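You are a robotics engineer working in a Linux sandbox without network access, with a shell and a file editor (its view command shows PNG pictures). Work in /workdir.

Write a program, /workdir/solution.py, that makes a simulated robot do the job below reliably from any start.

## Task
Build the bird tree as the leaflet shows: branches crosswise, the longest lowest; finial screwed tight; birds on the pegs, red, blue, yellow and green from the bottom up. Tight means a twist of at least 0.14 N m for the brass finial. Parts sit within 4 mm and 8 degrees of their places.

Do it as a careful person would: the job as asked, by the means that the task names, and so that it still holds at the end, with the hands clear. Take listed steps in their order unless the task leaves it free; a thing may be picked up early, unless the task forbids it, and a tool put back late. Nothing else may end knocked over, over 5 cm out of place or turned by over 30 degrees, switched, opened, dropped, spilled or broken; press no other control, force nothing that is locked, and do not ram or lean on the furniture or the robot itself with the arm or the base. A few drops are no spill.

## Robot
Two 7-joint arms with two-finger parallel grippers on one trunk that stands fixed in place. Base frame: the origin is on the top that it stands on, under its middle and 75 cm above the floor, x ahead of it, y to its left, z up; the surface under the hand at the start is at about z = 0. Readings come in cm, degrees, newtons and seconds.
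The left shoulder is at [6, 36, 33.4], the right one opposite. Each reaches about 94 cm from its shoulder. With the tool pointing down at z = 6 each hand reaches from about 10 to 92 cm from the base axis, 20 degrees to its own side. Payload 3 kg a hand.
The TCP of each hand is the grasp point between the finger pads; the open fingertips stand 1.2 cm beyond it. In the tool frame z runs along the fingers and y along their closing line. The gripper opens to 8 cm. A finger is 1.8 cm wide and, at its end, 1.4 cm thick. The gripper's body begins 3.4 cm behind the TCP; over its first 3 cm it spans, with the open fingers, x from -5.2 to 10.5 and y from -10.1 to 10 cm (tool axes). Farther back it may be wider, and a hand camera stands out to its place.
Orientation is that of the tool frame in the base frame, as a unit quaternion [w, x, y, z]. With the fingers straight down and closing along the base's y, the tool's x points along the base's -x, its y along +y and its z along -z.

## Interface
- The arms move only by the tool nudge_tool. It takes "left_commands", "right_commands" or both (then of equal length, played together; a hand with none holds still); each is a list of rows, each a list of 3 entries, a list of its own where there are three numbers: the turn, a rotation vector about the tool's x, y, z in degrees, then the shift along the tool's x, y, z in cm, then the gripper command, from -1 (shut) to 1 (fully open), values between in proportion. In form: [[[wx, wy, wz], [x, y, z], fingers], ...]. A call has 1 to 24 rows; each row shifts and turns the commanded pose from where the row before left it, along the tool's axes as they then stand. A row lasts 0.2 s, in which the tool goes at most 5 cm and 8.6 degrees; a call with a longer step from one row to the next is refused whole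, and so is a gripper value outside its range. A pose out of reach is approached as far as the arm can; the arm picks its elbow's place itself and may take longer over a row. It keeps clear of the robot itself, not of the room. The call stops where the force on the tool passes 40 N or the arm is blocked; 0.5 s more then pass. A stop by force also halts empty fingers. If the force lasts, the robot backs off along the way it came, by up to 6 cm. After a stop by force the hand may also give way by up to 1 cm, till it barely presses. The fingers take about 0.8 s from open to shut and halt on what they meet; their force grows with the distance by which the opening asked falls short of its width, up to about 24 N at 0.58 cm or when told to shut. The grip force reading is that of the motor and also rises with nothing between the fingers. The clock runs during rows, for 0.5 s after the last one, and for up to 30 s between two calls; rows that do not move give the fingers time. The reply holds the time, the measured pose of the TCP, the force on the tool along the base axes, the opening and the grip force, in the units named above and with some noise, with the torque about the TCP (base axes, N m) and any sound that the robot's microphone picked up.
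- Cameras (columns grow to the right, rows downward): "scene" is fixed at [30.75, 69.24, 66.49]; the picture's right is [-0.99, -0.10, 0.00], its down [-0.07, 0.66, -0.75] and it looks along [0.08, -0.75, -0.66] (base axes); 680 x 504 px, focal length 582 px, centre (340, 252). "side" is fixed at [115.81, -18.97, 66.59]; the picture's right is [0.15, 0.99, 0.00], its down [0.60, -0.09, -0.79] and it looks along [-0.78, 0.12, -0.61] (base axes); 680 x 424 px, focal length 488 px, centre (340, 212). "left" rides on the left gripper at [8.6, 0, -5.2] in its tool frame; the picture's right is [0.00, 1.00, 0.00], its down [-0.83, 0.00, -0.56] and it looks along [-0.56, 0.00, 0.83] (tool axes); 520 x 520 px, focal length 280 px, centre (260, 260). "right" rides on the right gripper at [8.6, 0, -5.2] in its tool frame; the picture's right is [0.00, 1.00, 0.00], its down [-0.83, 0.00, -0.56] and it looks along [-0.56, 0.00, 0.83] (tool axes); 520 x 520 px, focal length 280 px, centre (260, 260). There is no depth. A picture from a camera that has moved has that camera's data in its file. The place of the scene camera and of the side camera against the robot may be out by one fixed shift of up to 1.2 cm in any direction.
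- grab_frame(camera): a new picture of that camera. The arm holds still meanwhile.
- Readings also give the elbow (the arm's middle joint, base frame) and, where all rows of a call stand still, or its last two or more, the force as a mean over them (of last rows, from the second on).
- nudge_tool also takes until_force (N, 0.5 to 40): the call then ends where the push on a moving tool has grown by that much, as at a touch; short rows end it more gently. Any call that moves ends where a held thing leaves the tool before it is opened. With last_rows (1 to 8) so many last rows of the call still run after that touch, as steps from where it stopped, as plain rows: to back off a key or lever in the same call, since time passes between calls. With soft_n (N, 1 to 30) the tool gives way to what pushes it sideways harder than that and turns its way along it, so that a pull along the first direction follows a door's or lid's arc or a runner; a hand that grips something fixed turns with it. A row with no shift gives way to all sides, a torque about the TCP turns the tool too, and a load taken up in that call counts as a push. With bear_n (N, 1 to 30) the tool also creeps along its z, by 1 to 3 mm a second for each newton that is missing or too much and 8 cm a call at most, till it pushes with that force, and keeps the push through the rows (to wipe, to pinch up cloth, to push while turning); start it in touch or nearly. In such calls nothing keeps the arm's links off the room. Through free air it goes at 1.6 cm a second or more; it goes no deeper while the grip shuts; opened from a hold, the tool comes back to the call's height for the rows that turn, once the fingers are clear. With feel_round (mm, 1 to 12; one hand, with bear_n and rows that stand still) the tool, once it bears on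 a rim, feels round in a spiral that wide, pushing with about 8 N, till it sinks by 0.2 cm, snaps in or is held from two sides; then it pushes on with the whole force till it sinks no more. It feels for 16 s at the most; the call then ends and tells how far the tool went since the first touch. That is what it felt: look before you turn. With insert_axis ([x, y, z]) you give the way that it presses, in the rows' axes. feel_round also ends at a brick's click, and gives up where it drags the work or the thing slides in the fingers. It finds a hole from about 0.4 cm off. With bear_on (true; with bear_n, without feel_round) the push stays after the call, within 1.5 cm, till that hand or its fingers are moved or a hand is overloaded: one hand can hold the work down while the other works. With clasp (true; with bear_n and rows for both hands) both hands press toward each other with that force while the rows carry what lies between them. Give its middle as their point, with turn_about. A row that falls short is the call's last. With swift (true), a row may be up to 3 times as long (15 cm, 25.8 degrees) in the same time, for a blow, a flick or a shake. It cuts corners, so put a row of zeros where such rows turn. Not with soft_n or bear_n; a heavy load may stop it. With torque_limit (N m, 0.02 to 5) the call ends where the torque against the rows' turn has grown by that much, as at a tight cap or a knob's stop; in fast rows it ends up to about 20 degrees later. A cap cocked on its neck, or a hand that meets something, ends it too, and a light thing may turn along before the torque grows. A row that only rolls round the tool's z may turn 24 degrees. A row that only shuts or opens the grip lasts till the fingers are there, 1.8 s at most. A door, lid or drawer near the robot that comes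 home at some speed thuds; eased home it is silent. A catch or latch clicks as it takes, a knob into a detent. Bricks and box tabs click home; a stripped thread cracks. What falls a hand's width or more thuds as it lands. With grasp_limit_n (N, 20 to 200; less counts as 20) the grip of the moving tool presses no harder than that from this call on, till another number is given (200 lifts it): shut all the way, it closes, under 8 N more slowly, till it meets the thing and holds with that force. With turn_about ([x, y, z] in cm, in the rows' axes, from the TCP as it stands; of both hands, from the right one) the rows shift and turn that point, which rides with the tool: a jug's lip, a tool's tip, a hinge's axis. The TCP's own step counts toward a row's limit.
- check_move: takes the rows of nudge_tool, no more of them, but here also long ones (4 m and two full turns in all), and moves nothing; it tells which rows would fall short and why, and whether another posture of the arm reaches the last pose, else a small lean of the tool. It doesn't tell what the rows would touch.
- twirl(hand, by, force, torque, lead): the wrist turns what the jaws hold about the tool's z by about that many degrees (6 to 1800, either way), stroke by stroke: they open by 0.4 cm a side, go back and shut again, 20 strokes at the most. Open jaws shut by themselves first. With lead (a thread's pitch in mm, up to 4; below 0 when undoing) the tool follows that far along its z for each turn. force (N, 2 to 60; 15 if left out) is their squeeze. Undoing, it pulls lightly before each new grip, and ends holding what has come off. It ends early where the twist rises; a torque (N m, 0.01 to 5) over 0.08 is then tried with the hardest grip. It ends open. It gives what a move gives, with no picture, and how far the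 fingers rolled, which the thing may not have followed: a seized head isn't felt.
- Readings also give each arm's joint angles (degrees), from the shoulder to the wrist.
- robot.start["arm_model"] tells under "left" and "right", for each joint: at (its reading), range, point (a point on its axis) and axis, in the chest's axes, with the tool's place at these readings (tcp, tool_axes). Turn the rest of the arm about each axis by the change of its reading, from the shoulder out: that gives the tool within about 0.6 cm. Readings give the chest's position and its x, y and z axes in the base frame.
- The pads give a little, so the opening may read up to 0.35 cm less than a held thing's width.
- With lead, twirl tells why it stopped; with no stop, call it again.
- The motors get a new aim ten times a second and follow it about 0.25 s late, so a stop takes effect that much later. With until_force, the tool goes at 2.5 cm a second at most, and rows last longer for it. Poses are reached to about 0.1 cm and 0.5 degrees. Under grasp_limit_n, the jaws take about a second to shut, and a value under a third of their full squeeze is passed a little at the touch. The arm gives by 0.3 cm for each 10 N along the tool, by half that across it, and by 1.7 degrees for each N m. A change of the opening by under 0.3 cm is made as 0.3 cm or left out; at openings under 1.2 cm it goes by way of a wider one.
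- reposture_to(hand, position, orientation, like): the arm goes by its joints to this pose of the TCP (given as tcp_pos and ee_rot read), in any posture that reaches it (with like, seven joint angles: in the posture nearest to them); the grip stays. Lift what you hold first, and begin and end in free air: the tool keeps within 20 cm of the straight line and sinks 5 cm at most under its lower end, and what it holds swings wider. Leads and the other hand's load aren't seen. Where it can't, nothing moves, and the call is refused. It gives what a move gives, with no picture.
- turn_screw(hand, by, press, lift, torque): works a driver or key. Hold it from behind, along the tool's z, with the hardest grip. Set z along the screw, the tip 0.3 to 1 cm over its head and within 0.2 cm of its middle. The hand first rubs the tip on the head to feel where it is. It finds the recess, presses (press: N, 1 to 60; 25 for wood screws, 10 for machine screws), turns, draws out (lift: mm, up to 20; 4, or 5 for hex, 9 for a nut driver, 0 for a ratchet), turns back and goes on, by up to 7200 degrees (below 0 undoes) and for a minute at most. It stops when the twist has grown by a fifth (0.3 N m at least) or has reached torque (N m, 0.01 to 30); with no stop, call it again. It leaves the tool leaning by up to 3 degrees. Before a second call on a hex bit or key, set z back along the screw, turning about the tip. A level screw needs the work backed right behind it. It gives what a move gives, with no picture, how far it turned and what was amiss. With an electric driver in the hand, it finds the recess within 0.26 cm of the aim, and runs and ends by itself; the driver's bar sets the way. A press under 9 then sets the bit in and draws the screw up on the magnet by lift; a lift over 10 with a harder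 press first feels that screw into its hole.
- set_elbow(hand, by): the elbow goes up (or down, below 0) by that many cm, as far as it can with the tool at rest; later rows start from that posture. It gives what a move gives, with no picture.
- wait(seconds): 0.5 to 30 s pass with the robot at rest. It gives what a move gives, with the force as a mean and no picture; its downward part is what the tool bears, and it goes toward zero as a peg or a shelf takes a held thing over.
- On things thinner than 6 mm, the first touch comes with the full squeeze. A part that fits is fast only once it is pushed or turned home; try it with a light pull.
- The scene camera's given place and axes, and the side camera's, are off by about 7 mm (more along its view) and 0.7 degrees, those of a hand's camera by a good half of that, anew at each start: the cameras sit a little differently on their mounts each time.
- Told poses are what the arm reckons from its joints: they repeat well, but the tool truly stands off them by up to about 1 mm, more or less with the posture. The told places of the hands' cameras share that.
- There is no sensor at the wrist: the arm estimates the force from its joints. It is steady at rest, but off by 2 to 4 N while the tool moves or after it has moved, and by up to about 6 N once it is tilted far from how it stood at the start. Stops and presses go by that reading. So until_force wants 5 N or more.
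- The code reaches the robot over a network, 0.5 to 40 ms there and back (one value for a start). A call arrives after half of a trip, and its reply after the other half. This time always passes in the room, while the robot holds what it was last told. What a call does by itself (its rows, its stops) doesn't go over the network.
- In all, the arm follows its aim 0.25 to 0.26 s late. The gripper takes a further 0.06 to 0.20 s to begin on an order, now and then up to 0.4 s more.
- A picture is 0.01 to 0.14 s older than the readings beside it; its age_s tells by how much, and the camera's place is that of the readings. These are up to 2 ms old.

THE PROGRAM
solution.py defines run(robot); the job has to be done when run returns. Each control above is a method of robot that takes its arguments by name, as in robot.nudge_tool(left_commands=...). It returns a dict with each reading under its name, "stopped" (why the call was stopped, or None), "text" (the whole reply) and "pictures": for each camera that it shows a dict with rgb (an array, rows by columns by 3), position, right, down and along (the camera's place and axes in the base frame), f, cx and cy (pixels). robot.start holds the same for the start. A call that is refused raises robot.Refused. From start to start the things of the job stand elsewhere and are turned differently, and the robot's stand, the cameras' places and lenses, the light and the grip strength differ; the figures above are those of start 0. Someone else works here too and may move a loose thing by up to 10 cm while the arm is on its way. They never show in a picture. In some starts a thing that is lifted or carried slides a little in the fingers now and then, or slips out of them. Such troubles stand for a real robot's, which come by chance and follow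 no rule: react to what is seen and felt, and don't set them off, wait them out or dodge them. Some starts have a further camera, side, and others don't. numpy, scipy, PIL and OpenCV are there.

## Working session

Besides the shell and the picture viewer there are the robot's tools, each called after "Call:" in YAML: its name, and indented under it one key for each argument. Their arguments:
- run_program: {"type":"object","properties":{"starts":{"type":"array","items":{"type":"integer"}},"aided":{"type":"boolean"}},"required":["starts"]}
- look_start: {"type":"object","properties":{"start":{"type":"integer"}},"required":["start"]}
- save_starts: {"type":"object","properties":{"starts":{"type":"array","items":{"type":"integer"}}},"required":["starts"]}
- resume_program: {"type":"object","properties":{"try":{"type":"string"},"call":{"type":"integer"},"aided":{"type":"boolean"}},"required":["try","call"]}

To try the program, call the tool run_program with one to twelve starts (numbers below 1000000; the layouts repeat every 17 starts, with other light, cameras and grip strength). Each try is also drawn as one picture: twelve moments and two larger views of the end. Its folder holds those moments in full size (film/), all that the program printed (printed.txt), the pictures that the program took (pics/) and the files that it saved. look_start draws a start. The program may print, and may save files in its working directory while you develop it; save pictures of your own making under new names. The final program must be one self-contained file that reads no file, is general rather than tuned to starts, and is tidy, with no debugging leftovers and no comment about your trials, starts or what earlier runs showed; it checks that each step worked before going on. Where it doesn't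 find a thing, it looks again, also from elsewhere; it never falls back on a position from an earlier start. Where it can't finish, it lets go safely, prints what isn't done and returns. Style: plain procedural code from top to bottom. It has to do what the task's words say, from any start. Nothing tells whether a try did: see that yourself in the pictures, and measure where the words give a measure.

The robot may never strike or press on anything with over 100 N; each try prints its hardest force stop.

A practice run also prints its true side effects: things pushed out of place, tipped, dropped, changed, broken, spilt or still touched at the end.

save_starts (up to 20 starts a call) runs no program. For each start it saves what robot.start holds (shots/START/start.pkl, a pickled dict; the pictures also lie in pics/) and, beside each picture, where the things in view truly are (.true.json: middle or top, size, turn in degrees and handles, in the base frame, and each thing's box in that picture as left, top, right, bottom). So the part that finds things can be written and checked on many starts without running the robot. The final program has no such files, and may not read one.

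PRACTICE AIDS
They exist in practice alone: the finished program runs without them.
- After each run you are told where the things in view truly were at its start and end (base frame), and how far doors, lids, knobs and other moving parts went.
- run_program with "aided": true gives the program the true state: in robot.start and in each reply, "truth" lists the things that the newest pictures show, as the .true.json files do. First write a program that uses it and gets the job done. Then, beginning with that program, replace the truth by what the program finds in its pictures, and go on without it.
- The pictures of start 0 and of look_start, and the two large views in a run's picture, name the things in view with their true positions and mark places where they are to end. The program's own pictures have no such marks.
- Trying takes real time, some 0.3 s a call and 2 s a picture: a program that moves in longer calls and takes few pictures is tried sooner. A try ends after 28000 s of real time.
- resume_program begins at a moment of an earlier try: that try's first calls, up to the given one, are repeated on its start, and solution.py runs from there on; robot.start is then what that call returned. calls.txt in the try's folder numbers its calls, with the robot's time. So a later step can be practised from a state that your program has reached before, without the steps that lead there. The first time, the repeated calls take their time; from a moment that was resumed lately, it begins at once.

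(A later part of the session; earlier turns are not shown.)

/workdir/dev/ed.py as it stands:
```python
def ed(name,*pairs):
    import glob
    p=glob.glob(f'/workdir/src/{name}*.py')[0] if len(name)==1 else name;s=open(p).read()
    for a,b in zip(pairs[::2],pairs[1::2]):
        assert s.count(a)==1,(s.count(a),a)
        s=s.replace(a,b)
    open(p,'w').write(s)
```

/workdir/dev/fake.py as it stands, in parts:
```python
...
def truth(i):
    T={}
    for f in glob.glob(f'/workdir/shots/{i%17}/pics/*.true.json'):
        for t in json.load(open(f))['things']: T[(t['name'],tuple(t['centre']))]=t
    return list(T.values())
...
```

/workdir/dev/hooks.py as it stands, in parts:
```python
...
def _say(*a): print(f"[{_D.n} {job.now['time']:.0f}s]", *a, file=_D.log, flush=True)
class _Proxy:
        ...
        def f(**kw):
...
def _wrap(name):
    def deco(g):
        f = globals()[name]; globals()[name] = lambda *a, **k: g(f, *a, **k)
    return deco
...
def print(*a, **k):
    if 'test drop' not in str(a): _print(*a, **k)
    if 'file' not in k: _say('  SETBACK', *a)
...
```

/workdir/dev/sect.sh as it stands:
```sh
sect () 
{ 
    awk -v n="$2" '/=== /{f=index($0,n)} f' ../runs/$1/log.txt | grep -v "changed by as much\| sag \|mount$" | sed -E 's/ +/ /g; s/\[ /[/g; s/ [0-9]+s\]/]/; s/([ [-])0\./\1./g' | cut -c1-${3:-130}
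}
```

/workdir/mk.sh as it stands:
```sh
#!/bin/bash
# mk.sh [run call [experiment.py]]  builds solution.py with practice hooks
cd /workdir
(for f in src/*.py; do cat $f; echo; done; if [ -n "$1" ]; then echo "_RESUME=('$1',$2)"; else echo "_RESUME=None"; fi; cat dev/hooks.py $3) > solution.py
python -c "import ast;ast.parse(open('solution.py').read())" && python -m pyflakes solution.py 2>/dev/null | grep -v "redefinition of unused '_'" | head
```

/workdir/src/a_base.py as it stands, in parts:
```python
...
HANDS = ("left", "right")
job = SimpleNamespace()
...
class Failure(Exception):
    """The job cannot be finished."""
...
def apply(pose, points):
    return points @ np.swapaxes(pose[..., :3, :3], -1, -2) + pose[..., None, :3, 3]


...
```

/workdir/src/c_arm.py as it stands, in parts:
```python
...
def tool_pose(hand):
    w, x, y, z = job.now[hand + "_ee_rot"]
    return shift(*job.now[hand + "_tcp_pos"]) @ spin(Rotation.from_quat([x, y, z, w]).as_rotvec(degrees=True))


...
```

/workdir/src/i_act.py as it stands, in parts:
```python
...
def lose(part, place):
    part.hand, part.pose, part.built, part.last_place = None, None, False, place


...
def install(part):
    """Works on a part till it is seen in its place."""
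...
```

```bash
cd /workdir; sed -n '/=== 20 cm/,$p' runs/035_start94/log.txt | head -32 | cut -c1-220
```

```text
[178 282s] === 20 cm branch [ -0.21 -24.51   1.2 ] lean 1 real 525
[178 282s]   grasp right w1.8 g1.0 (-0.2 -27.2 2.9 h90 t-30 r-1) [2s]
[183 290s]   refit 20 cm branch q0.80/0.80 moved [-0.01 -0.02  0.01] rot 0 
[183 290s]   grasp right w1.8 g1.0 (-0.2 -27.2 2.9 h90 t-30 r-1) [1s]
[185 295s]   feel (-0.2 -27.2 2.9 h90 t-30 r-1) short 0.00 off [-0.02 -0.02 -0.03] F [0.8, -4.9, -1.1] w3.65
[188 297s]   in hand q0.69 w1.7 d[-0.03  0.03  0.05] r[-1.72 -0.63 -1.  ] 
[188 297s]   mount
[188 297s]   seat (2.6 0.1 13.0 h-179 t-31 r-3) drop 2.0
[190 299s]    ! reposture_to stopped (right hand): the held thing left the tool; the commanded pose is now the measured one 
[190 299s]   SETBACK 20 cm branch: stopped (right hand): the held thing left the tool; the commanded pose is now the measured one
[191 301s]   search
[199 307s]   find [('20 cm branch', '[  2.47 -30.46   2.75] ')] [0.68, 0.67, 0.4, 0.39] [10s]
[199 307s]   search done None 
[199 307s]   TIGHT 20 cm branch True
[199 307s]   no grasp
[199 307s]   SETBACK 20 cm branch: there is no room to take it
[199 307s]   search
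[207 321s]   find [('20 cm branch', '[  2.5  -30.46   2.78] ')] [0.69, 0.69, 0.43, 0.42] [10s]
[207 321s]   search done None 
[207 321s]   TIGHT 20 cm branch True
[207 321s]   no grasp
[207 321s]   SETBACK 20 cm branch: there is no room to take it
[207 321s]   search
[215 335s]   find [('20 cm branch', '[  2.49 -30.45   2.79] ')] [0.69, 0.69, 0.42, 0.41] [13s]
[215 335s]   search done None 
[215 335s]   TIGHT 20 cm branch True
[215 335s]   no grasp
[215 335s]   SETBACK 20 cm branch: there is no room to take it
[215 335s]   search
[223 349s]   find [('20 cm branch', '[  2.46 -30.47   2.76] ')] [0.69, 0.69, 0.44, 0.42] [9s]
[223 349s]   search done None 
[223 349s]   TIGHT 20 cm branch True
```

```bash
cd /workdir; cat > dev/x_one.py <<'EOF'

def experiment():
    part = next(p for p in job.parts if not p.built)
    install(part)
    print('installed', part.name)
EOF
./mk.sh 035_start94 188 dev/x_one.py
```

```text
(no output)
```

Call:
resume_program:
  try: "035_start94"
  call: 188

```text
start 94: the program ran to its end; ended at 381 s after 56 calls; force stops 0; side effects: none; picture: runs/036_start94/film.png
truly, at the start (base frame, cm): square tree stem middle [41.7, -44.0, 2.5], turned -79.0 degrees; wooden spacer middle [69.6, -6.7, 1.4], turned -107.0 degrees; perching bird middle [43.6, -3.3, 3.1], turned 65.0 degrees; perching bird middle [50.2, 25.8, 3.1], turned -173.0 degrees; perching bird middle [42.7, 17.8, 3.1], turned -165.0 degrees; wooden spacer middle [68.4, 8.0, 1.4], turned -88.0 degrees; long branch middle [52.3, -41.5, 2.2], turned 90.0 degrees; perching bird middle [58.5, -0.9, 3.1], turned -171.0 degrees; longest branch middle [47.0, -47.0, 2.2], turned 90.0 degrees; wooden spacer middle [45.3, 25.0, 2.8], turned -21.0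 degrees; perching bird middle [43.7, 3.3, 3.1], turned 41.0 degrees; perching bird middle [69.6, 22.3, 1.9], turned -170.0 degrees; perching bird middle [33.8, 9.7, 1.4], turned -86.0 degrees; wooden spacer middle [56.5, 17.0, 2.8], turned -168.0 degrees; shortest branch middle [62.0, -29.5, 2.2], turned -13.0 degrees; perching bird middle [67.8, -14.6, 1.9], turned 169.0 degrees
truly, at the end (base frame, cm): square tree stem middle [52.4, -16.8, 11.8], turned -90.0 degrees; wooden spacer middle [52.5, -17.0, 5.6], turned -130.0 degrees; perching bird middle [43.6, -3.3, 3.1], turned 65.0 degrees; perching bird middle [50.2, 25.8, 3.1], turned -173.0 degrees; perching bird middle [42.7, 17.8, 3.1], turned -165.0 degrees; wooden spacer middle [52.4, -16.9, 9.8], turned -22.0 degrees; long branch middle [52.5, -16.8, 12.3], turned 180.0 degrees; perching bird middle [58.5, -0.9, 3.1], turned -171.0 degrees; longest branch middle [52.4, -16.9, 8.1], turned -90.0 degrees; wooden spacer middle [45.3, 25.0, 2.8], turned -21.0 degrees; perching bird middle [43.7, 3.3, 3.1], turned 41.0 degrees; perching bird middle [69.6, 22.3, 1.9], turned -170.0 degrees; perching bird middle [33.8, 9.7, 1.4], turned -86.0 degrees; wooden spacer middle [56.5, 17.0, 2.8], turned -168.0 degrees; shortest branch middle [62.0, -29.5, 2.2], turned -13.0 degrees; perching bird middle [70.6, -20.3, 1.9], turned 165.0 degrees
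20 cm branch: stopped (right hand): the held thing left the tool; the commanded pose is now the measured one
20 cm branch: stopped in row 3 (right hand): the held thing left the tool; the commanded pose is now the measured one
installed 20 cm branch
```

```bash
cd /workdir; cut -c1-220 runs/036_start94/log.txt; ls runs/036_start94/ov
```

```text
[188 297s] === 20 cm branch [ -0.22 -24.53   1.21] lean 1 real 304
[188 297s]   mount
[188 297s]   seat (2.6 0.1 13.0 h-179 t-31 r-3) drop 2.0
[190 298s]    ! reposture_to stopped (right hand): the held thing left the tool; the commanded pose is now the measured one 
[190 299s]   SETBACK 20 cm branch: stopped (right hand): the held thing left the tool; the commanded pose is now the measured one
[191 300s]   search
[199 308s]   find [('20 cm branch', '[  0.66 -30.06   1.19] ')] [0.8, 0.8, 0.43, 0.41] [6s]
[199 308s]   search done None 
[199 308s]   grasp right w1.8 g1.0 (-0.1 -27.5 2.9 h-74 t-20 r0) [1s]
[204 319s]   refit 20 cm branch q0.78/0.78 moved [-0.02  0.03  0.  ] rot 1 
[204 319s]   grasp right w1.8 g1.0 (-0.1 -27.4 2.9 h-74 t-20 r-1) [1s]
[206 324s]   feel (-0.1 -27.4 2.9 h-74 t-20 r-1) short 0.00 off [-0.03  0.08 -0.01] F [0.4, 0.6, 0.4] w3.6
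[208 326s]    ! nudge_tool stopped in row 3 (right hand): the held thing left the tool; the commanded pose is now the measured one 
[208 327s]   SETBACK 20 cm branch: stopped in row 3 (right hand): the held thing left the tool; the commanded pose is now the measured one
[210 329s]   search
[218 336s]   find [('20 cm branch', '[ -0.84 -30.07   1.24] ')] [0.82, 0.82, 0.45, 0.45] [6s]
[218 336s]   search done None 
[218 336s]   grasp right w1.8 g1.0 (0.0 -32.6 2.9 h107 t-20 r-2) [1s]
[223 349s]   refit 20 cm branch q0.81/0.81 moved [ 0.01 -0.02 -0.03] rot 3 
[223 349s]   grasp right w1.8 g1.0 (-0.0 -32.7 2.9 h107 t-30 r0) [1s]
[225 354s]   feel (-0.0 -32.7 2.9 h107 t-30 r0) short 0.00 off [-0.03 -0.01  0.01] F [0.4, -3.2, 0.4] w3.3
[228 356s]   in hand q0.69 w1.7 d[-0.01  0.03  0.07] r[-2.02 -0.38 -0.84] 
[228 356s]   mount
[228 356s]   seat (2.6 0.1 13.1 h-179 t-31 r-3) drop 2.0
[232 362s]   in hand q0.66 w1.7 d[ 0.01 -0.   -0.01] r[ 0.39 -0.16  0.22] 
[232 362s]   mate q0.71 d[-0.02  0.    0.03] r[ 0.27 -0.24  0.18] 
[232 362s]   seat (2.7 0.1 13.1 h-179 t-31 r-2) drop 2.0
[236 370s]   feel (2.7 0.2 21.7 h-179 t-31 r-2) short 0.00 off [-0.1  -0.06 -0.04] F [0.5, -2.0, -0.9] w1.7
[237 370s]   in hand q0.66 w1.7 d[-0.07 -0.   -0.03] r[1.27 0.4  0.63] 
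[238 375s]   feel (2.7 0.1 15.1 h-179 t-31 r-2) short 0.00 off [-0.11 -0.05 -0.03] F [0.7, -1.9, 0.6] w1.7
[244 381s]   mate q0.57 d[-0.02  0.25 -0.05] r[-0.65 -0.13  0.74] 
[244 381s]   seated True q0.68 d[0.02 0.   0.02] r[-3.74 -0.28 -1.99] 
[244 381s]   SETBACK installed 20 cm branch
[244 381s] END real 437 cpu 22 MB 209 ['spacer 3', '15 cm branch', 'spacer 4', '12 cm branch', 'finial', 'first red bird', 'second red bird', 'first blue bird', 'second blue bird', 'first yellow bird', 'second yellow bir
0199_find_branch.jpg
0204_refit_branch.jpg
0218_find_branch.jpg
0223_refit_branch.jpg
0228_hand_branch.jpg
0232_hand_branch.jpg
0232_mate_stem.jpg
0237_hand_branch.jpg
0244_mate_stem.jpg
0244_seat_branch.jpg
```

```bash
cd /workdir; cat > dev/x_lost.py <<'EOF'

def experiment():
    part = next(p for p in job.parts if not p.built)
    job.now = {**job.now, **job.robot._r.start}
    job.aim = {h: tool_pose(h) for h in HANDS}; job.grip = {h: job.now[h + '_width'] / 4 - 1 for h in HANDS}
    lose(part, apply(job.site, np.array([[2, -30, 2.]]))[0])
    install(part)
    print('installed', part.name)
EOF
./mk.sh 035_start94 188 dev/x_lost.py; sed -n 186,194p runs/035_start94/calls.txt | cut -c1-150
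```

```text
186 295.7 s nudge_tool
187 296.9 s nudge_tool
188 296.9 s grab_frame
189 298.9 s reposture_to
190 299.4 s reposture_to
191 300.6 s nudge_tool
192 302.3 s reposture_to
193 302.3 s grab_frame
194 303.8 s reposture_to
```

Call:
resume_program:
  try: "035_start94"
  call: 191

```text
start 94: the program ran to its end; ended at 399 s after 62 calls; force stops 0; side effects: none; picture: runs/037_start94/film.png
truly, at the start (base frame, cm): square tree stem middle [41.7, -44.0, 2.5], turned -79.0 degrees; wooden spacer middle [69.6, -6.7, 1.4], turned -107.0 degrees; perching bird middle [43.6, -3.3, 3.1], turned 65.0 degrees; perching bird middle [50.2, 25.8, 3.1], turned -173.0 degrees; perching bird middle [42.7, 17.8, 3.1], turned -165.0 degrees; wooden spacer middle [68.4, 8.0, 1.4], turned -88.0 degrees; long branch middle [52.3, -41.5, 2.2], turned 90.0 degrees; perching bird middle [58.5, -0.9, 3.1], turned -171.0 degrees; longest branch middle [47.0, -47.0, 2.2], turned 90.0 degrees; wooden spacer middle [45.3, 25.0, 2.8], turned -21.0 degrees; perching bird middle [43.7, 3.3, 3.1], turned 41.0 degrees; perching bird middle [69.6, 22.3, 1.9], turned -170.0 degrees; perching bird middle [33.8, 9.7, 1.4], turned -86.0 degrees; wooden spacer middle [56.5, 17.0, 2.8], turned -168.0 degrees; shortest branch middle [62.0, -29.5, 2.2], turned -13.0 degrees; perching bird middle [67.8, -14.6, 1.9], turned 169.0 degrees
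truly, at the end (base frame, cm): square tree stem middle [52.5, -17.1, 11.8], turned -90.0 degrees; wooden spacer middle [52.5, -17.0, 5.6], turned -130.0 degrees; perching bird middle [43.6, -3.3, 3.1], turned 65.0 degrees; perching bird middle [50.2, 25.8, 3.1], turned -173.0 degrees; perching bird middle [42.7, 17.8, 3.1], turned -165.0 degrees; wooden spacer middle [52.5, -17.1, 9.8], turned -22.0 degrees; long branch middle [52.5, -17.1, 12.3], turned -180.0 degrees; perching bird middle [58.5, -0.9, 3.1], turned -171.0 degrees; longest branch middle [52.5, -17.0, 8.1], turned -90.0 degrees; wooden spacer middle [45.3, 25.0, 2.8], turned -21.0 degrees; perching bird middle [43.7, 3.3, 3.1], turned 41.0 degrees; perching bird middle [69.6, 22.3, 1.9], turned -170.0 degrees; perching bird middle [33.8, 9.7, 1.4], turned -86.0 degrees; wooden spacer middle [56.5, 17.0, 2.8], turned -168.0 degrees; shortest branch middle [62.0, -29.5, 2.2], turned -13.0 degrees; perching bird middle [70.6, -20.3, 1.9], turned 165.0 degrees
installed 20 cm branch
```

```bash
cd /workdir; cut -c1-220 runs/037_start94/log.txt; ls runs/037_start94/ov; cd dev; cat ov.py; python ov.py 037_start94 190 260
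```

```text
[188 301s] === 20 cm branch lost real 5
[188 301s]   search
[196 307s]   find [('20 cm branch', '[  2.49 -30.48   2.75] ')] [0.69, 0.69, 0.43, 0.42] [6s]
[196 307s]   search done None 
[196 307s]   grasp right w1.8 g6.8 (2.7 -27.8 3.5 h-95 t-10 r-18) [4s]
[201 322s]   refit 20 cm branch q0.70/0.70 moved [-0.   -0.01  0.05] rot 1 
[201 322s]   grasp right w1.8 g6.8 (2.7 -27.8 3.5 h-95 t-10 r-19) [1s]
[203 327s]   feel (2.7 -27.8 3.5 h-95 t-10 r-19) short 0.00 off [0.01 0.02 0.05] F [1.6, -0.2, 0.0] w2.7
[206 329s]   in hand q0.70 w1.7 d[ 0.    0.05 -0.  ] r[-1.01  0.05  0.35] 
[211 341s]   in hand q0.61 w1.7 d[-0.06 -0.05  0.2 ] r[ 0.83 -3.44 -0.4 ] 
[213 345s]   feel (-0.1 18.8 41.4 h46 t114 r-41) short 0.00 off [-0.    0.01 -0.01] F [2.3, -1.5, -0.6] w4.5
[218 351s]   in hand q0.64 w1.7 d[ 0.04 -0.02  0.01] r[-1.14  1.02  0.24] 
[218 351s]   put_down
[221 356s]    ! nudge_tool stopped in row 7 (left hand): the force on the tool changed by as much as was asked; the commanded pose now li 
[221 358s]   feel (10.5 30.5 2.5 h90 t1 r-1) short 0.11 off [0.06 0.01 0.09] F [0.9, -0.4, 2.3] w1.7
[223 361s]   put_down done None 
[223 361s]   grasp left w2.8 g0.0 (10.6 26.0 2.6 h90 t0 r0) [2s]
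[228 366s]   refit 20 cm branch q0.80/0.80 moved [-0.01 -0.05  0.02] rot 0 
[228 366s]   grasp left w2.8 g0.0 (10.6 26.0 2.6 h90 t-0 r-0) [0s]
[230 371s]   feel (10.6 26.0 2.6 h90 t-0 r-0) short 0.00 off [0.02 0.01 0.02] F [1.2, -0.4, 0.9] w4.6
[233 373s]   in hand q0.52 w2.7 d[ 0.   -0.04  0.04] r[-0.33  0.13 -0.13] 
[233 373s]   mount
[233 373s]   seat (-0.1 -0.0 12.8 h1 t0 r0) drop 7.0
[237 378s]   in hand q0.54 w2.7 d[ 0.   -0.    0.01] r[0.99 0.44 0.04] 
[237 378s]   mate q0.65 d[0.02 0.02 0.06] r[ 0.26 -0.18 -0.61] 
[237 378s]   seat (-0.0 0.0 12.9 h1 t1 r1) drop 7.0
[241 386s]   feel (-0.0 0.1 21.5 h1 t1 r1) short 0.00 off [-0.   -0.04 -0.04] F [1.7, 0.0, 1.4] w2.7
[242 386s]   in hand q0.54 w2.7 d[-0.01  0.   -0.03] r[ 0.21 -0.48 -0.03] 
[243 388s]   feel (-0.0 0.1 19.9 h1 t1 r1) short 0.00 off [-0.01 -0.03 -0.04] F [0.6, 0.2, 0.8] w2.7
[250 399s]   mate q0.64 d[ 0.06 -0.23 -0.02] r[ 1.02 -0.03  0.58] 
[250 399s]   seated True q0.78 d[-0.04 -0.02  0.1 ] r[-2.    0.04 -1.19] 
[250 399s]   SETBACK installed 20 cm branch
[250 399s] END real 164 cpu 20 MB 204 ['spacer 3', '15 cm branch', 'spacer 4', '12 cm branch', 'finial', 'first red bird', 'second red bird', 'first blue bird', 'second blue bird', 'first yellow bird', 'second yellow bir
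0196_find_branch.jpg
0201_refit_branch.jpg
0206_hand_branch.jpg
0211_hand_branch.jpg
0218_hand_branch.jpg
0228_refit_branch.jpg
0233_hand_branch.jpg
0237_hand_branch.jpg
0237_mate_stem.jpg
0242_hand_branch.jpg
0250_mate_stem.jpg
0250_seat_branch.jpg
import sys,glob,numpy as np,cv2
# ov.py run from to [pattern]
run,a,b=sys.argv[1],int(sys.argv[2]),int(sys.argv[3]);pat=sys.argv[4] if len(sys.argv)>4 else ''
T=[]
for f in sorted(glob.glob(f'/workdir/runs/{run}*/ov/*{pat}*.jpg')):
    n=f.split('/')[-1][:-4]
    if a<=int(n[:4])<=b:
        im=cv2.imread(f)
        for k in range(im.shape[1]//260):
            t=im[:,260*k:260*k+260].copy();cv2.putText(t,n,(3,14),0,.45,(0,255,0),1);T.append(t)
T=T[:30];c=6
while len(T)%c: T.append(T[0]*0)
cv2.imwrite('/workdir/dev/o.png',np.vstack([np.hstack(T[i:i+c]) for i in range(0,len(T),c)]))
```

View /workdir/runs/037_start94/film.png

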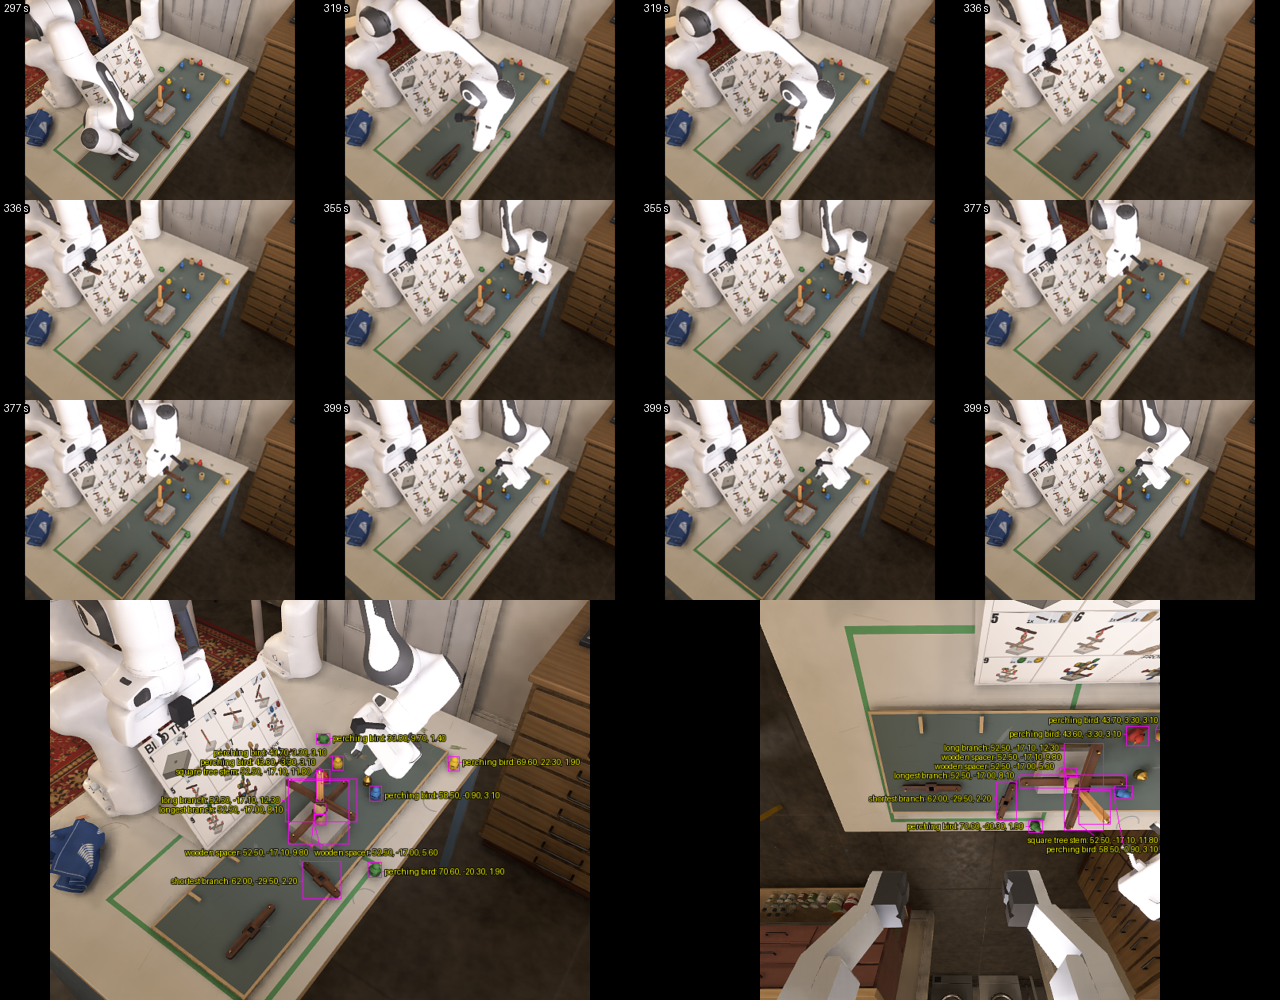

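View /workdir/dev/o.png

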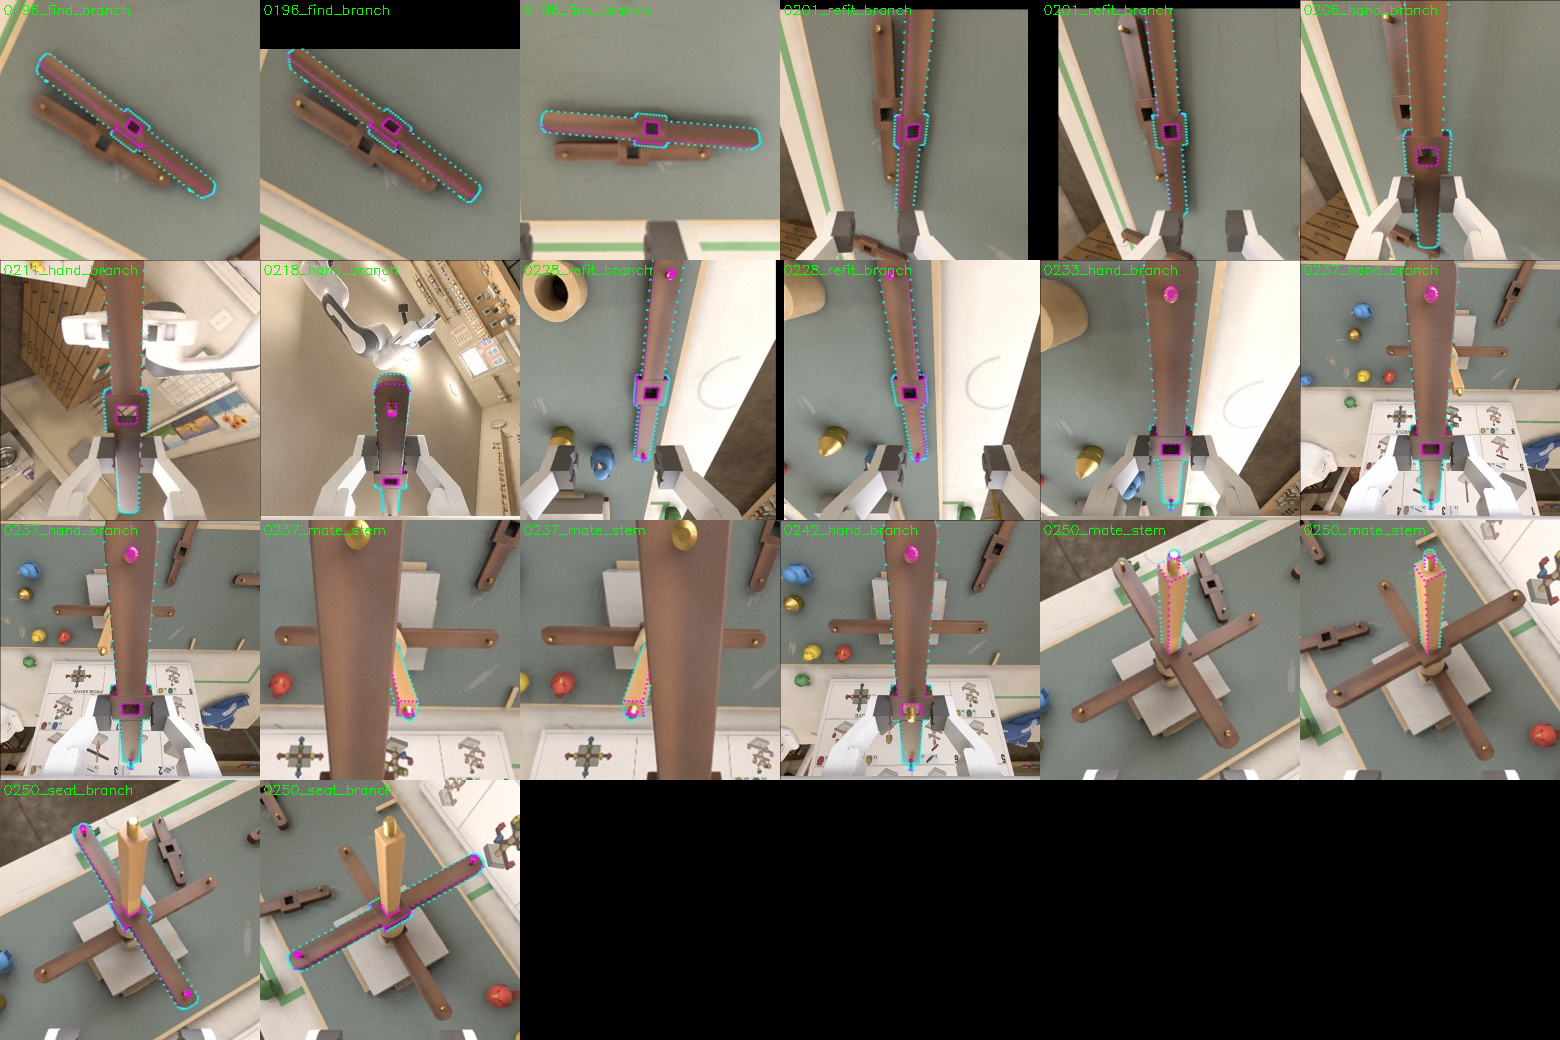

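```bash
cd /workdir/dev; . ./sect.sh; sect 035_start85 "second yellow bird" 200; echo; sect 035_start85 "12 cm branch" 200
```

```text
[536] === second yellow bird [-15.81 36.18 . ] lean 0 real 1988
[536] TIGHT second yellow bird True
[536] grasp right w2.8 g0.3 (-15.6 36.1 1.8 h160 t-37 r0) [3s]
[540] SETBACK second yellow bird: the right arm fell short
[541] TIGHT second yellow bird True
[541] grasp right w2.8 g0.3 (-15.6 36.1 1.8 h160 t-37 r0) [1s]
[545] SETBACK second yellow bird: the right arm fell short
[546] TIGHT second yellow bird True
[546] no grasp
[546] SETBACK second yellow bird: there is no room to take it
[546] search
[559] find [('second yellow bird', '[-15.84 36.17 . ] ')] [.74, .74] [2s]
[559] search done None 
[559] TIGHT second yellow bird True
[559] grasp right w2.8 g0.3 (-15.6 36.1 1.8 h160 t-37 r0) [1s]
[563] SETBACK second yellow bird: the right arm fell short
[564] TIGHT second yellow bird True
[564] grasp right w2.8 g0.3 (-15.6 36.1 1.8 h160 t-37 r0) [1s]
[568] SETBACK second yellow bird: the right arm fell short
[569] TIGHT second yellow bird True
[569] no grasp
[569] SETBACK second yellow bird: there is no room to take it
[569] search
[582] find [('second yellow bird', '[-15.82 36.16 . ] ')] [.73, .73] [5s]
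[582] search done None 
[582] TIGHT second yellow bird True
[582] grasp right w2.8 g0.3 (-15.4 36.0 1.7 h160 t-37 r0) [1s]
[587] refit second yellow bird q0.76/0.76 moved [.01 .01 -. ] rot 0 
[587] grasp right w2.8 g0.3 (-15.5 36.1 1.8 h160 t-38 r0) [1s]
[590] feel (-15.5 36.1 1.8 h160 t-38 r0) short .00 off [.02 -.18 -.01] F [-1.1, -.5, -.7] w4.53
[593] in hand q0.72 w2.54 d[.01 .02 -.03] r[1. 1.26 -1.39] 
[593] seat None
[593] put_down
[598] feel (10.4 -18.2 3.0 h66 t-36 r-0) short .00 off [.01 -.02 .02] F [-2.8, -2.4, -2.1] w2.54
[600] put_down done None 
[600] grasp right w3.5 g1.4 (10.6 -18.5 3.4 h165 t-30 r7) [3s]
[605] refit second yellow bird q0.78/0.78 moved [-.1 -.03 . ] rot 0 
[605] grasp right w3.5 g1.4 (10.4 -18.4 3.4 h165 t-15 r7) [1s]
[607] feel (10.4 -18.4 3.4 h165 t-15 r7) short .00 off [.03 . .03] F [-.6, -.7, .1] w5.33
[610] in hand q0.72 w3.32 d[-.03 .04 -.05] r[.15 .63 .45] 
[610] seat (-.5 -6.1 19.5 h91 t-9 r7) drop .0
[614] in hand q0.68 w3.32 d[. . .] r[.49 .52 .14] 
[614] mate q0.63 d[.05 .03 -.04] r[-.34 -.01 -.35] 
[614] seat (-.5 -6.2 19.5 h91 t-8 r8) drop .0
[618] feel (-.5 -6.1 19.5 h91 t-8 r8) short .00 off [-.03 -.01 -. ] F [-2.5, -1.2, -1.2] w3.32
[619] in hand q0.66 w3.32 d[.01 -. -.01] r[.12 .2 -.03] 
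[625] mate q0.48 d[-.06 .01 .04] r[.45 -5.61 -.44] 
[625] seated True q0.70 d[-.01 .04 .07] r[-.09 -.7 .22] 

[280] === 12 cm branch [15.62 -7.23 .05] lean 1 real 720
[280] grasp right w0.4 g7.0 (15.1 -12.1 2.5 h84 t-1 r-1) [4s]
[286] refit 12 cm branch q0.71/0.71 moved [-.02 -.01 -.03] rot 1 
[286] no grasp
[286] SETBACK 12 cm branch: it lies otherwise than it did
[286] grasp left w0.4 g6.4 (16.2 -2.4 2.6 h-52 t0 r-0) [2s]
[292] refit 12 cm branch q0.76/0.76 moved [. .01 .03] rot 2 
[292] no grasp
[292] SETBACK 12 cm branch: it lies otherwise than it did
[293] grasp left w0.4 g5.0 (16.1 -2.3 2.6 h-6 t-2 r0) [1s]
[299] refit 12 cm branch q0.73/0.73 moved [.03 .03 .01] rot 3 
[299] grasp left w0.4 g5.0 (16.3 -2.4 2.6 h-7 t1 r-1) [1s]
[301] feel (16.3 -2.4 2.6 h-7 t1 r-1) short .00 off [. -.06 .07] F [.7, .9, 1.4] w2.17
[304] in hand q0.85 w0.28 d[.47 -.13 .05] r[.65 1.17 -6.08] 
[304] seat (-4.7 -.1 22.5 h85 t1 r0) drop .0
[309] in hand q0.71 w0.28 d[-. .01 . ] r[-.31 .52 -.43] 
[309] mate q0.61 d[-.07 .05 .02] r[-.27 -.26 -.03] 
[309] seat (-4.7 .1 22.6 h84 t2 r0) drop .0
[313] feel (-4.7 .1 22.8 h84 t2 r0) short .00 off [.06 .01 -.03] F [1.6, .6, .6] w0.28
[314] in hand q0.71 w0.28 d[.03 -.03 -.05] r[-.22 .21 .16] 
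[315] feel (-4.7 .1 22.6 h84 t2 r0) short .00 off [.05 -.01 -.07] F [1.7, 1.3, 1.3] w0.28
[322] mate q0.76 d[.08 -.05 -.09] r[.3 .11 .02] 
[322] seated True q0.70 d[-.01 .02 -.03] r[-1.32 -.51 -.09] 
```

```bash
cd /workdir/dev; . ./sect.sh; sect 035_start95 "20 cm branch" 230 | head -40
```

```text
[185] === 20 cm branch [-.2 -24.52 1.2 ] lean 0 real 515
[185] grasp right w1.8 g1.0 (-.2 -27.2 2.9 h90 t-30 r-0) [1s]
[190] refit 20 cm branch q0.80/0.80 moved [.01 .03 .01] rot 0 
[190] grasp right w1.8 g1.0 (-.2 -27.2 2.9 h90 t-30 r-0) [1s]
[192] feel (-.2 -27.2 2.9 h90 t-30 r-0) short .00 off [-.02 .02 .01] F [-.3, -.9, 2.3] w3.64
[193] ! nudge_tool stopped in row 1 (right hand): the force on the tool passed its limit at 40 N (the readings are from after the 
[194] SETBACK 20 cm branch: the jaws closed to 2.7 cm instead of 1.8 cm
[195] grasp right w2.8 g0.3 (-.2 -24.5 2.9 h90 t-10 r-0) [2s]
[200] refit 20 cm branch q0.79/0.79 moved [-.03 .06 -.01] rot 1 
[200] grasp right w2.8 g0.3 (-.2 -24.4 2.9 h90 t-10 r0) [1s]
[202] feel (-.2 -24.4 2.9 h90 t-10 r0) short .00 off [.03 -.02 .01] F [-1.5, .1, 2.9] w4.62
[205] in hand q0.55 w2.73 d[-.05 -. -.02] r[-.99 .96 -.01] 
[205] seat (-.0 .0 13.2 h-179 t-10 r-1) drop 7.0
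[206] ! reposture_to stopped (right hand): the held thing left the tool; the commanded pose is now the measured one 
[206] SETBACK 20 cm branch: stopped (right hand): the held thing left the tool; the commanded pose is now the measured one
[207] search
[215] refit 12 cm branch q0.61/0.64 moved [-.04 .03 -. ] rot 0 
[215] find [('20 cm branch', '[-.13 -31.47 1.21] ')] [.81, .81, .45, .44] [7s]
[215] search done None 
[215] grasp right w1.8 g1.0 (-.1 -34.2 2.9 h90 t-30 r0) [4s]
[220] refit 20 cm branch q0.80/0.80 moved [.02 .02 .03] rot 1 
[220] grasp right w1.8 g1.0 (-.1 -34.1 3.0 h90 t-30 r-1) [1s]
[222] feel (-.1 -34.1 3.0 h90 t-30 r-1) short .00 off [.01 -.03 -.01] F [-1.8, -2.0, 2.1] w3.6
[225] in hand q0.73 w1.73 d[.11 -.01 -. ] r[-.21 .03 -.3 ] 
[225] seat (2.9 .1 13.1 h-179 t-31 r-0) drop 2.0
[229] in hand q0.70 w1.73 d[. -. .] r[.53 .21 .27] 
[229] mate q0.70 d[-.08 -.03 -.03] r[.42 -.62 -1.04] 
[229] seat (2.9 .1 13.1 h-179 t-30 r1) drop 2.0
[233] feel (2.9 .0 21.7 h-179 t-30 r1) short .00 off [-.01 .04 -.03] F [-1.8, -1.3, 1.3] w1.73
[234] in hand q0.71 w1.73 d[-.04 -. -.06] r[.12 .39 .1 ] 
[235] feel (2.9 .1 15.1 h-179 t-30 r1) short .00 off [.01 .02 -.01] F [-2.1, -2.4, 2.4] w1.73
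[241] mate q0.60 d[-.02 -.13 -.08] r[.52 . .73] 
[241] seated True q0.71 d[.02 -.08 .07] r[-.6 .42 -.52] 
```

```bash
cd /workdir; sed -n 536,546p runs/035_start85/calls.txt | cut -c1-200; ls runs/035_start85 | head -20; python - <<'EOF'
import sys; sys.path.insert(0,'dev')
from fake import *
for t in truth(0):
    if 'bird' in t['name']: print(t['name'],t['centre'],t.get('tilt'))
EOF
grep -n "fell short" runs/0*/log.txt | cut -c1-150 | head -20; cd dev; python ov.py 035_start85 555 595
```

```text
536 980.4 s grab_frame
537 985.4 s nudge_tool
538 988.1 s reposture_to
539 988.1 s grab_frame
540 989.0 s nudge_tool
541 990.5 s nudge_tool
542 993.1 s nudge_tool
543 994.2 s reposture_to
544 994.3 s grab_frame
545 995.2 s nudge_tool
546 996.6 s nudge_tool
calls.txt
ck
film
film.png
fits
log.txt
ov
pics
printed.txt
solution.py
perching bird [26.1, 0.2, 3.1] 0
perching bird [22.8, 14.8, 3.1] 0
perching bird [9.6, 15.9, 3.1] 0
perching bird [24.4, 5.9, 3.1] 0
perching bird [33.9, 12.1, 3.1] 0
perching bird [5.7, 11.4, 1.9] 0
perching bird [17.0, 9.3, 3.1] 0
perching bird [31.8, 6.1, 3.1] 0
runs/020_start68/log.txt:269:[491 894s]   SETBACK second yellow bird: the right arm fell short
runs/020_start68/log.txt:272:[495 898s]   SETBACK second yellow bird: the right arm fell short
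runs/035_start85/log.txt:280:[540 989s]   SETBACK second yellow bird: the right arm fell short
runs/035_start85/log.txt:283:[545 995s]   SETBACK second yellow bird: the right arm fell short
runs/035_start85/log.txt:292:[563 1035s]   SETBACK second yellow bird: the right arm fell short
runs/035_start85/log.txt:295:[568 1041s]   SETBACK second yellow bird: the right arm fell short
```

```bash
cd /workdir; cat > dev/x_txt.py <<'EOF'

@_wrap('call')
def _(f, control, **k):
    r = f(control, **k)
    if 'out of reach' in r['text']:
        _say(r['text'][:900]); _say('rows', k)
        c = job.robot._r.check_move(**{n: v for n, v in k.items() if n.endswith('_commands')}); _say(c['text'][:900])
        for cam in ('scene', 'side'):
            try: cv2.imwrite(f'x_{cam}.png', job.robot._r.grab_frame(camera=cam)['pictures'][cam]['rgb'][..., ::-1])
            except Exception as e: _say(e)
        raise Failure('stop')
    return r
def experiment():
    part = next(p for p in job.parts if not p.built)
    try: install(part)
    except Failure: pass
EOF
./mk.sh 035_start85 536 dev/x_txt.py; cd dev; PYTHONPATH=. python - <<'EOF'
from ed import ed
ed('h','(0, -2.7, 2.7, -4.5, 4.5, -6.5, 6.5)','(0, -3.2, 3.2, -4.5, 4.5, -6.5, 6.5)')
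EOF
```

```text
(no output)
```

Call:
resume_program:
  try: "035_start85"
  call: 536

```text
start 85: the program ran to its end; ended at 989 s after 7 calls; force stops 0; side effects: none; picture: runs/038_start85/film.png
truly, at the start (base frame, cm): square tree stem middle [53.5, -29.9, 2.5], turned -32.0 degrees; wooden spacer middle [48.6, 14.7, 1.4], turned -45.0 degrees; perching bird middle [26.1, 0.2, 3.1], turned 110.0 degrees; perching bird middle [22.8, 14.8, 3.1], turned 160.0 degrees; perching bird middle [9.6, 15.9, 3.1], turned 112.0 degrees; wooden spacer middle [33.2, 20.4, 2.8], turned -51.0 degrees; long branch middle [59.3, -20.6, 2.2], turned 135.0 degrees; perching bird middle [24.4, 5.9, 3.1], turned 135.0 degrees; longest branch middle [59.4, -28.3, 2.2], turned 135.0 degrees; wooden spacer middle [18.2, 25.0, 2.8], turned 161.0 degrees; perching bird middle [33.9, 12.1, 3.1], turned 51.0 degrees; perching bird middle [5.7, 11.4, 1.9], turned -58.0 degrees; perching bird middle [17.0, 9.3, 3.1], turned 124.0 degrees; wooden spacer middle [25.4, 31.3, 2.8], turned 140.0 degrees; shortest branch middle [58.2, 2.8, 1.0], turned 128.0 degrees; perching bird middle [31.8, 6.1, 3.1], turned 74.0 degrees
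truly, at the end (base frame, cm): wooden spacer middle [42.1, -3.2, 5.6], turned -158.0 degrees; perching bird middle [48.9, -10.8, 10.0], turned 135.0 degrees; perching bird middle [34.7, 4.0, 10.0], turned 135.0 degrees; perching bird middle [35.5, -9.6, 14.2], turned 135.0 degrees; wooden spacer middle [42.1, -3.1, 9.8], turned 3.0 degrees; long branch middle [42.1, -3.2, 12.3], turned -136.0 degrees; perching bird middle [48.1, 2.6, 14.2], turned 134.0 degrees; longest branch middle [42.1, -3.1, 8.1], turned 134.0 degrees; wooden spacer middle [42.1, -3.1, 18.3], turned 44.0 degrees; perching bird middle [37.1, 1.3, 18.0], turned 135.0 degrees; perching bird middle [5.7, 11.4, 1.9], turned -58.0 degrees; perching bird middle [17.0, 9.3, 3.1], turned 124.0 degrees; wooden spacer middle [42.2, -3.2, 14.0], turned 175.0 degrees; shortest branch middle [42.0, -3.1, 20.8], turned -136.0 degrees; perching bird middle [31.8, 6.1, 3.1], turned 74.0 degrees; short branch middle [42.1, -3.1, 16.6], turned 134.0 degrees
```

```bash
cd /workdir; cut -c1-900 runs/038_start85/log.txt; ls runs/038_start85; grep -n "3.2, 3.2" src/h_plan.py
```

```text
[536 980s] === second yellow bird [-15.81  36.18   0.  ] lean 0 real 1811
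[536 980s]   TIGHT second yellow bird True
[536 980s]   grasp right w2.8 g0.3 (-15.6 36.1 1.8 h160 t-37 r0) [2s]
[540 989s] time: 989.1
left_tcp_pos: [37.99, 42.02, 43.97]
left_ee_rot: [-0.001, -0.001, 1.0, -0.002]
left_ft_force: [1.5, 0.1, 1.3]
left_wrist_torque: [-0.07, 0.02, 0.03]
left_width: 4.56
left_gripper_force: 0.1
left_joint angles: [-9.7, -42.7, -0.8, 141.2, -0.3, 81.7, -10.2]
left_elbow: [-9.21, 33.5, 62.21]
right_tcp_pos: [9.05, 14.11, 7.3]
right_ee_rot: [-0.314, -0.204, 0.925, -0.07]
right_ft_force: [-1.1, -1.1, -0.3]
right_wrist_torque: [0.17, -0.28, -0.02]
right_width: 4.53
right_gripper_force: 0.1
right_joint angles: [63.1, 30.8, 15.0, 118.9, 25.4, 58.1, 34.1]
right_elbow: [14.51, -14.49, 56.51]
right hand out of reach, approached as far as the arm can: row 2 (row 2: the arm would meet the other arm; short by 0.4 cm and 0.0 degrees)
right joints allow a turn about the tool's z of: [0.0, -250.0]
chest position: [0.01, -0.01, 33.38]
chest axes: [[1.0, 0.0, 0.0], [0.0, 1.0, 0.0], [0.0, 0.0, 1.0]
[540 989s] rows {'right_commands': [[[0.0, 0.0, 0.0], [3.7073725435293515e-16, 2.3250000000000006, 2.7184193601126184e-16], 0.13749999999999996], [[0.0, 0.0, 0.0], [3.7073725435293515e-16, 2.3250000000000006, 2.7184193601126184e-16], 0.13749999999999996], [[0, 0, 0], [0, 0, 0], 0.13749999999999996]]}
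[540 989s] right hand would fall short: row 1, 2 (row 1: the arm would meet the other arm; short by 2.3 cm and 0.0 degrees; no clear posture reaches the last pose from here)
[540 989s] END real 1824 cpu 6 MB 250 ['second yellow bird', 'first green bird', 'second green bird']
calls.txt
ck
film
film.png
log.txt
pics
printed.txt
solution.py
x_scene.png
x_side.png
49:    spots = [x for x in (0, -3.2, 3.2, -4.5, 4.5, -6.5, 6.5) if abs(x) < shape.outline[0]]
53:              for x in (-3.2, 3.2) for side in (-90, 90) for z in (0, 0.6, 1.2)]
```

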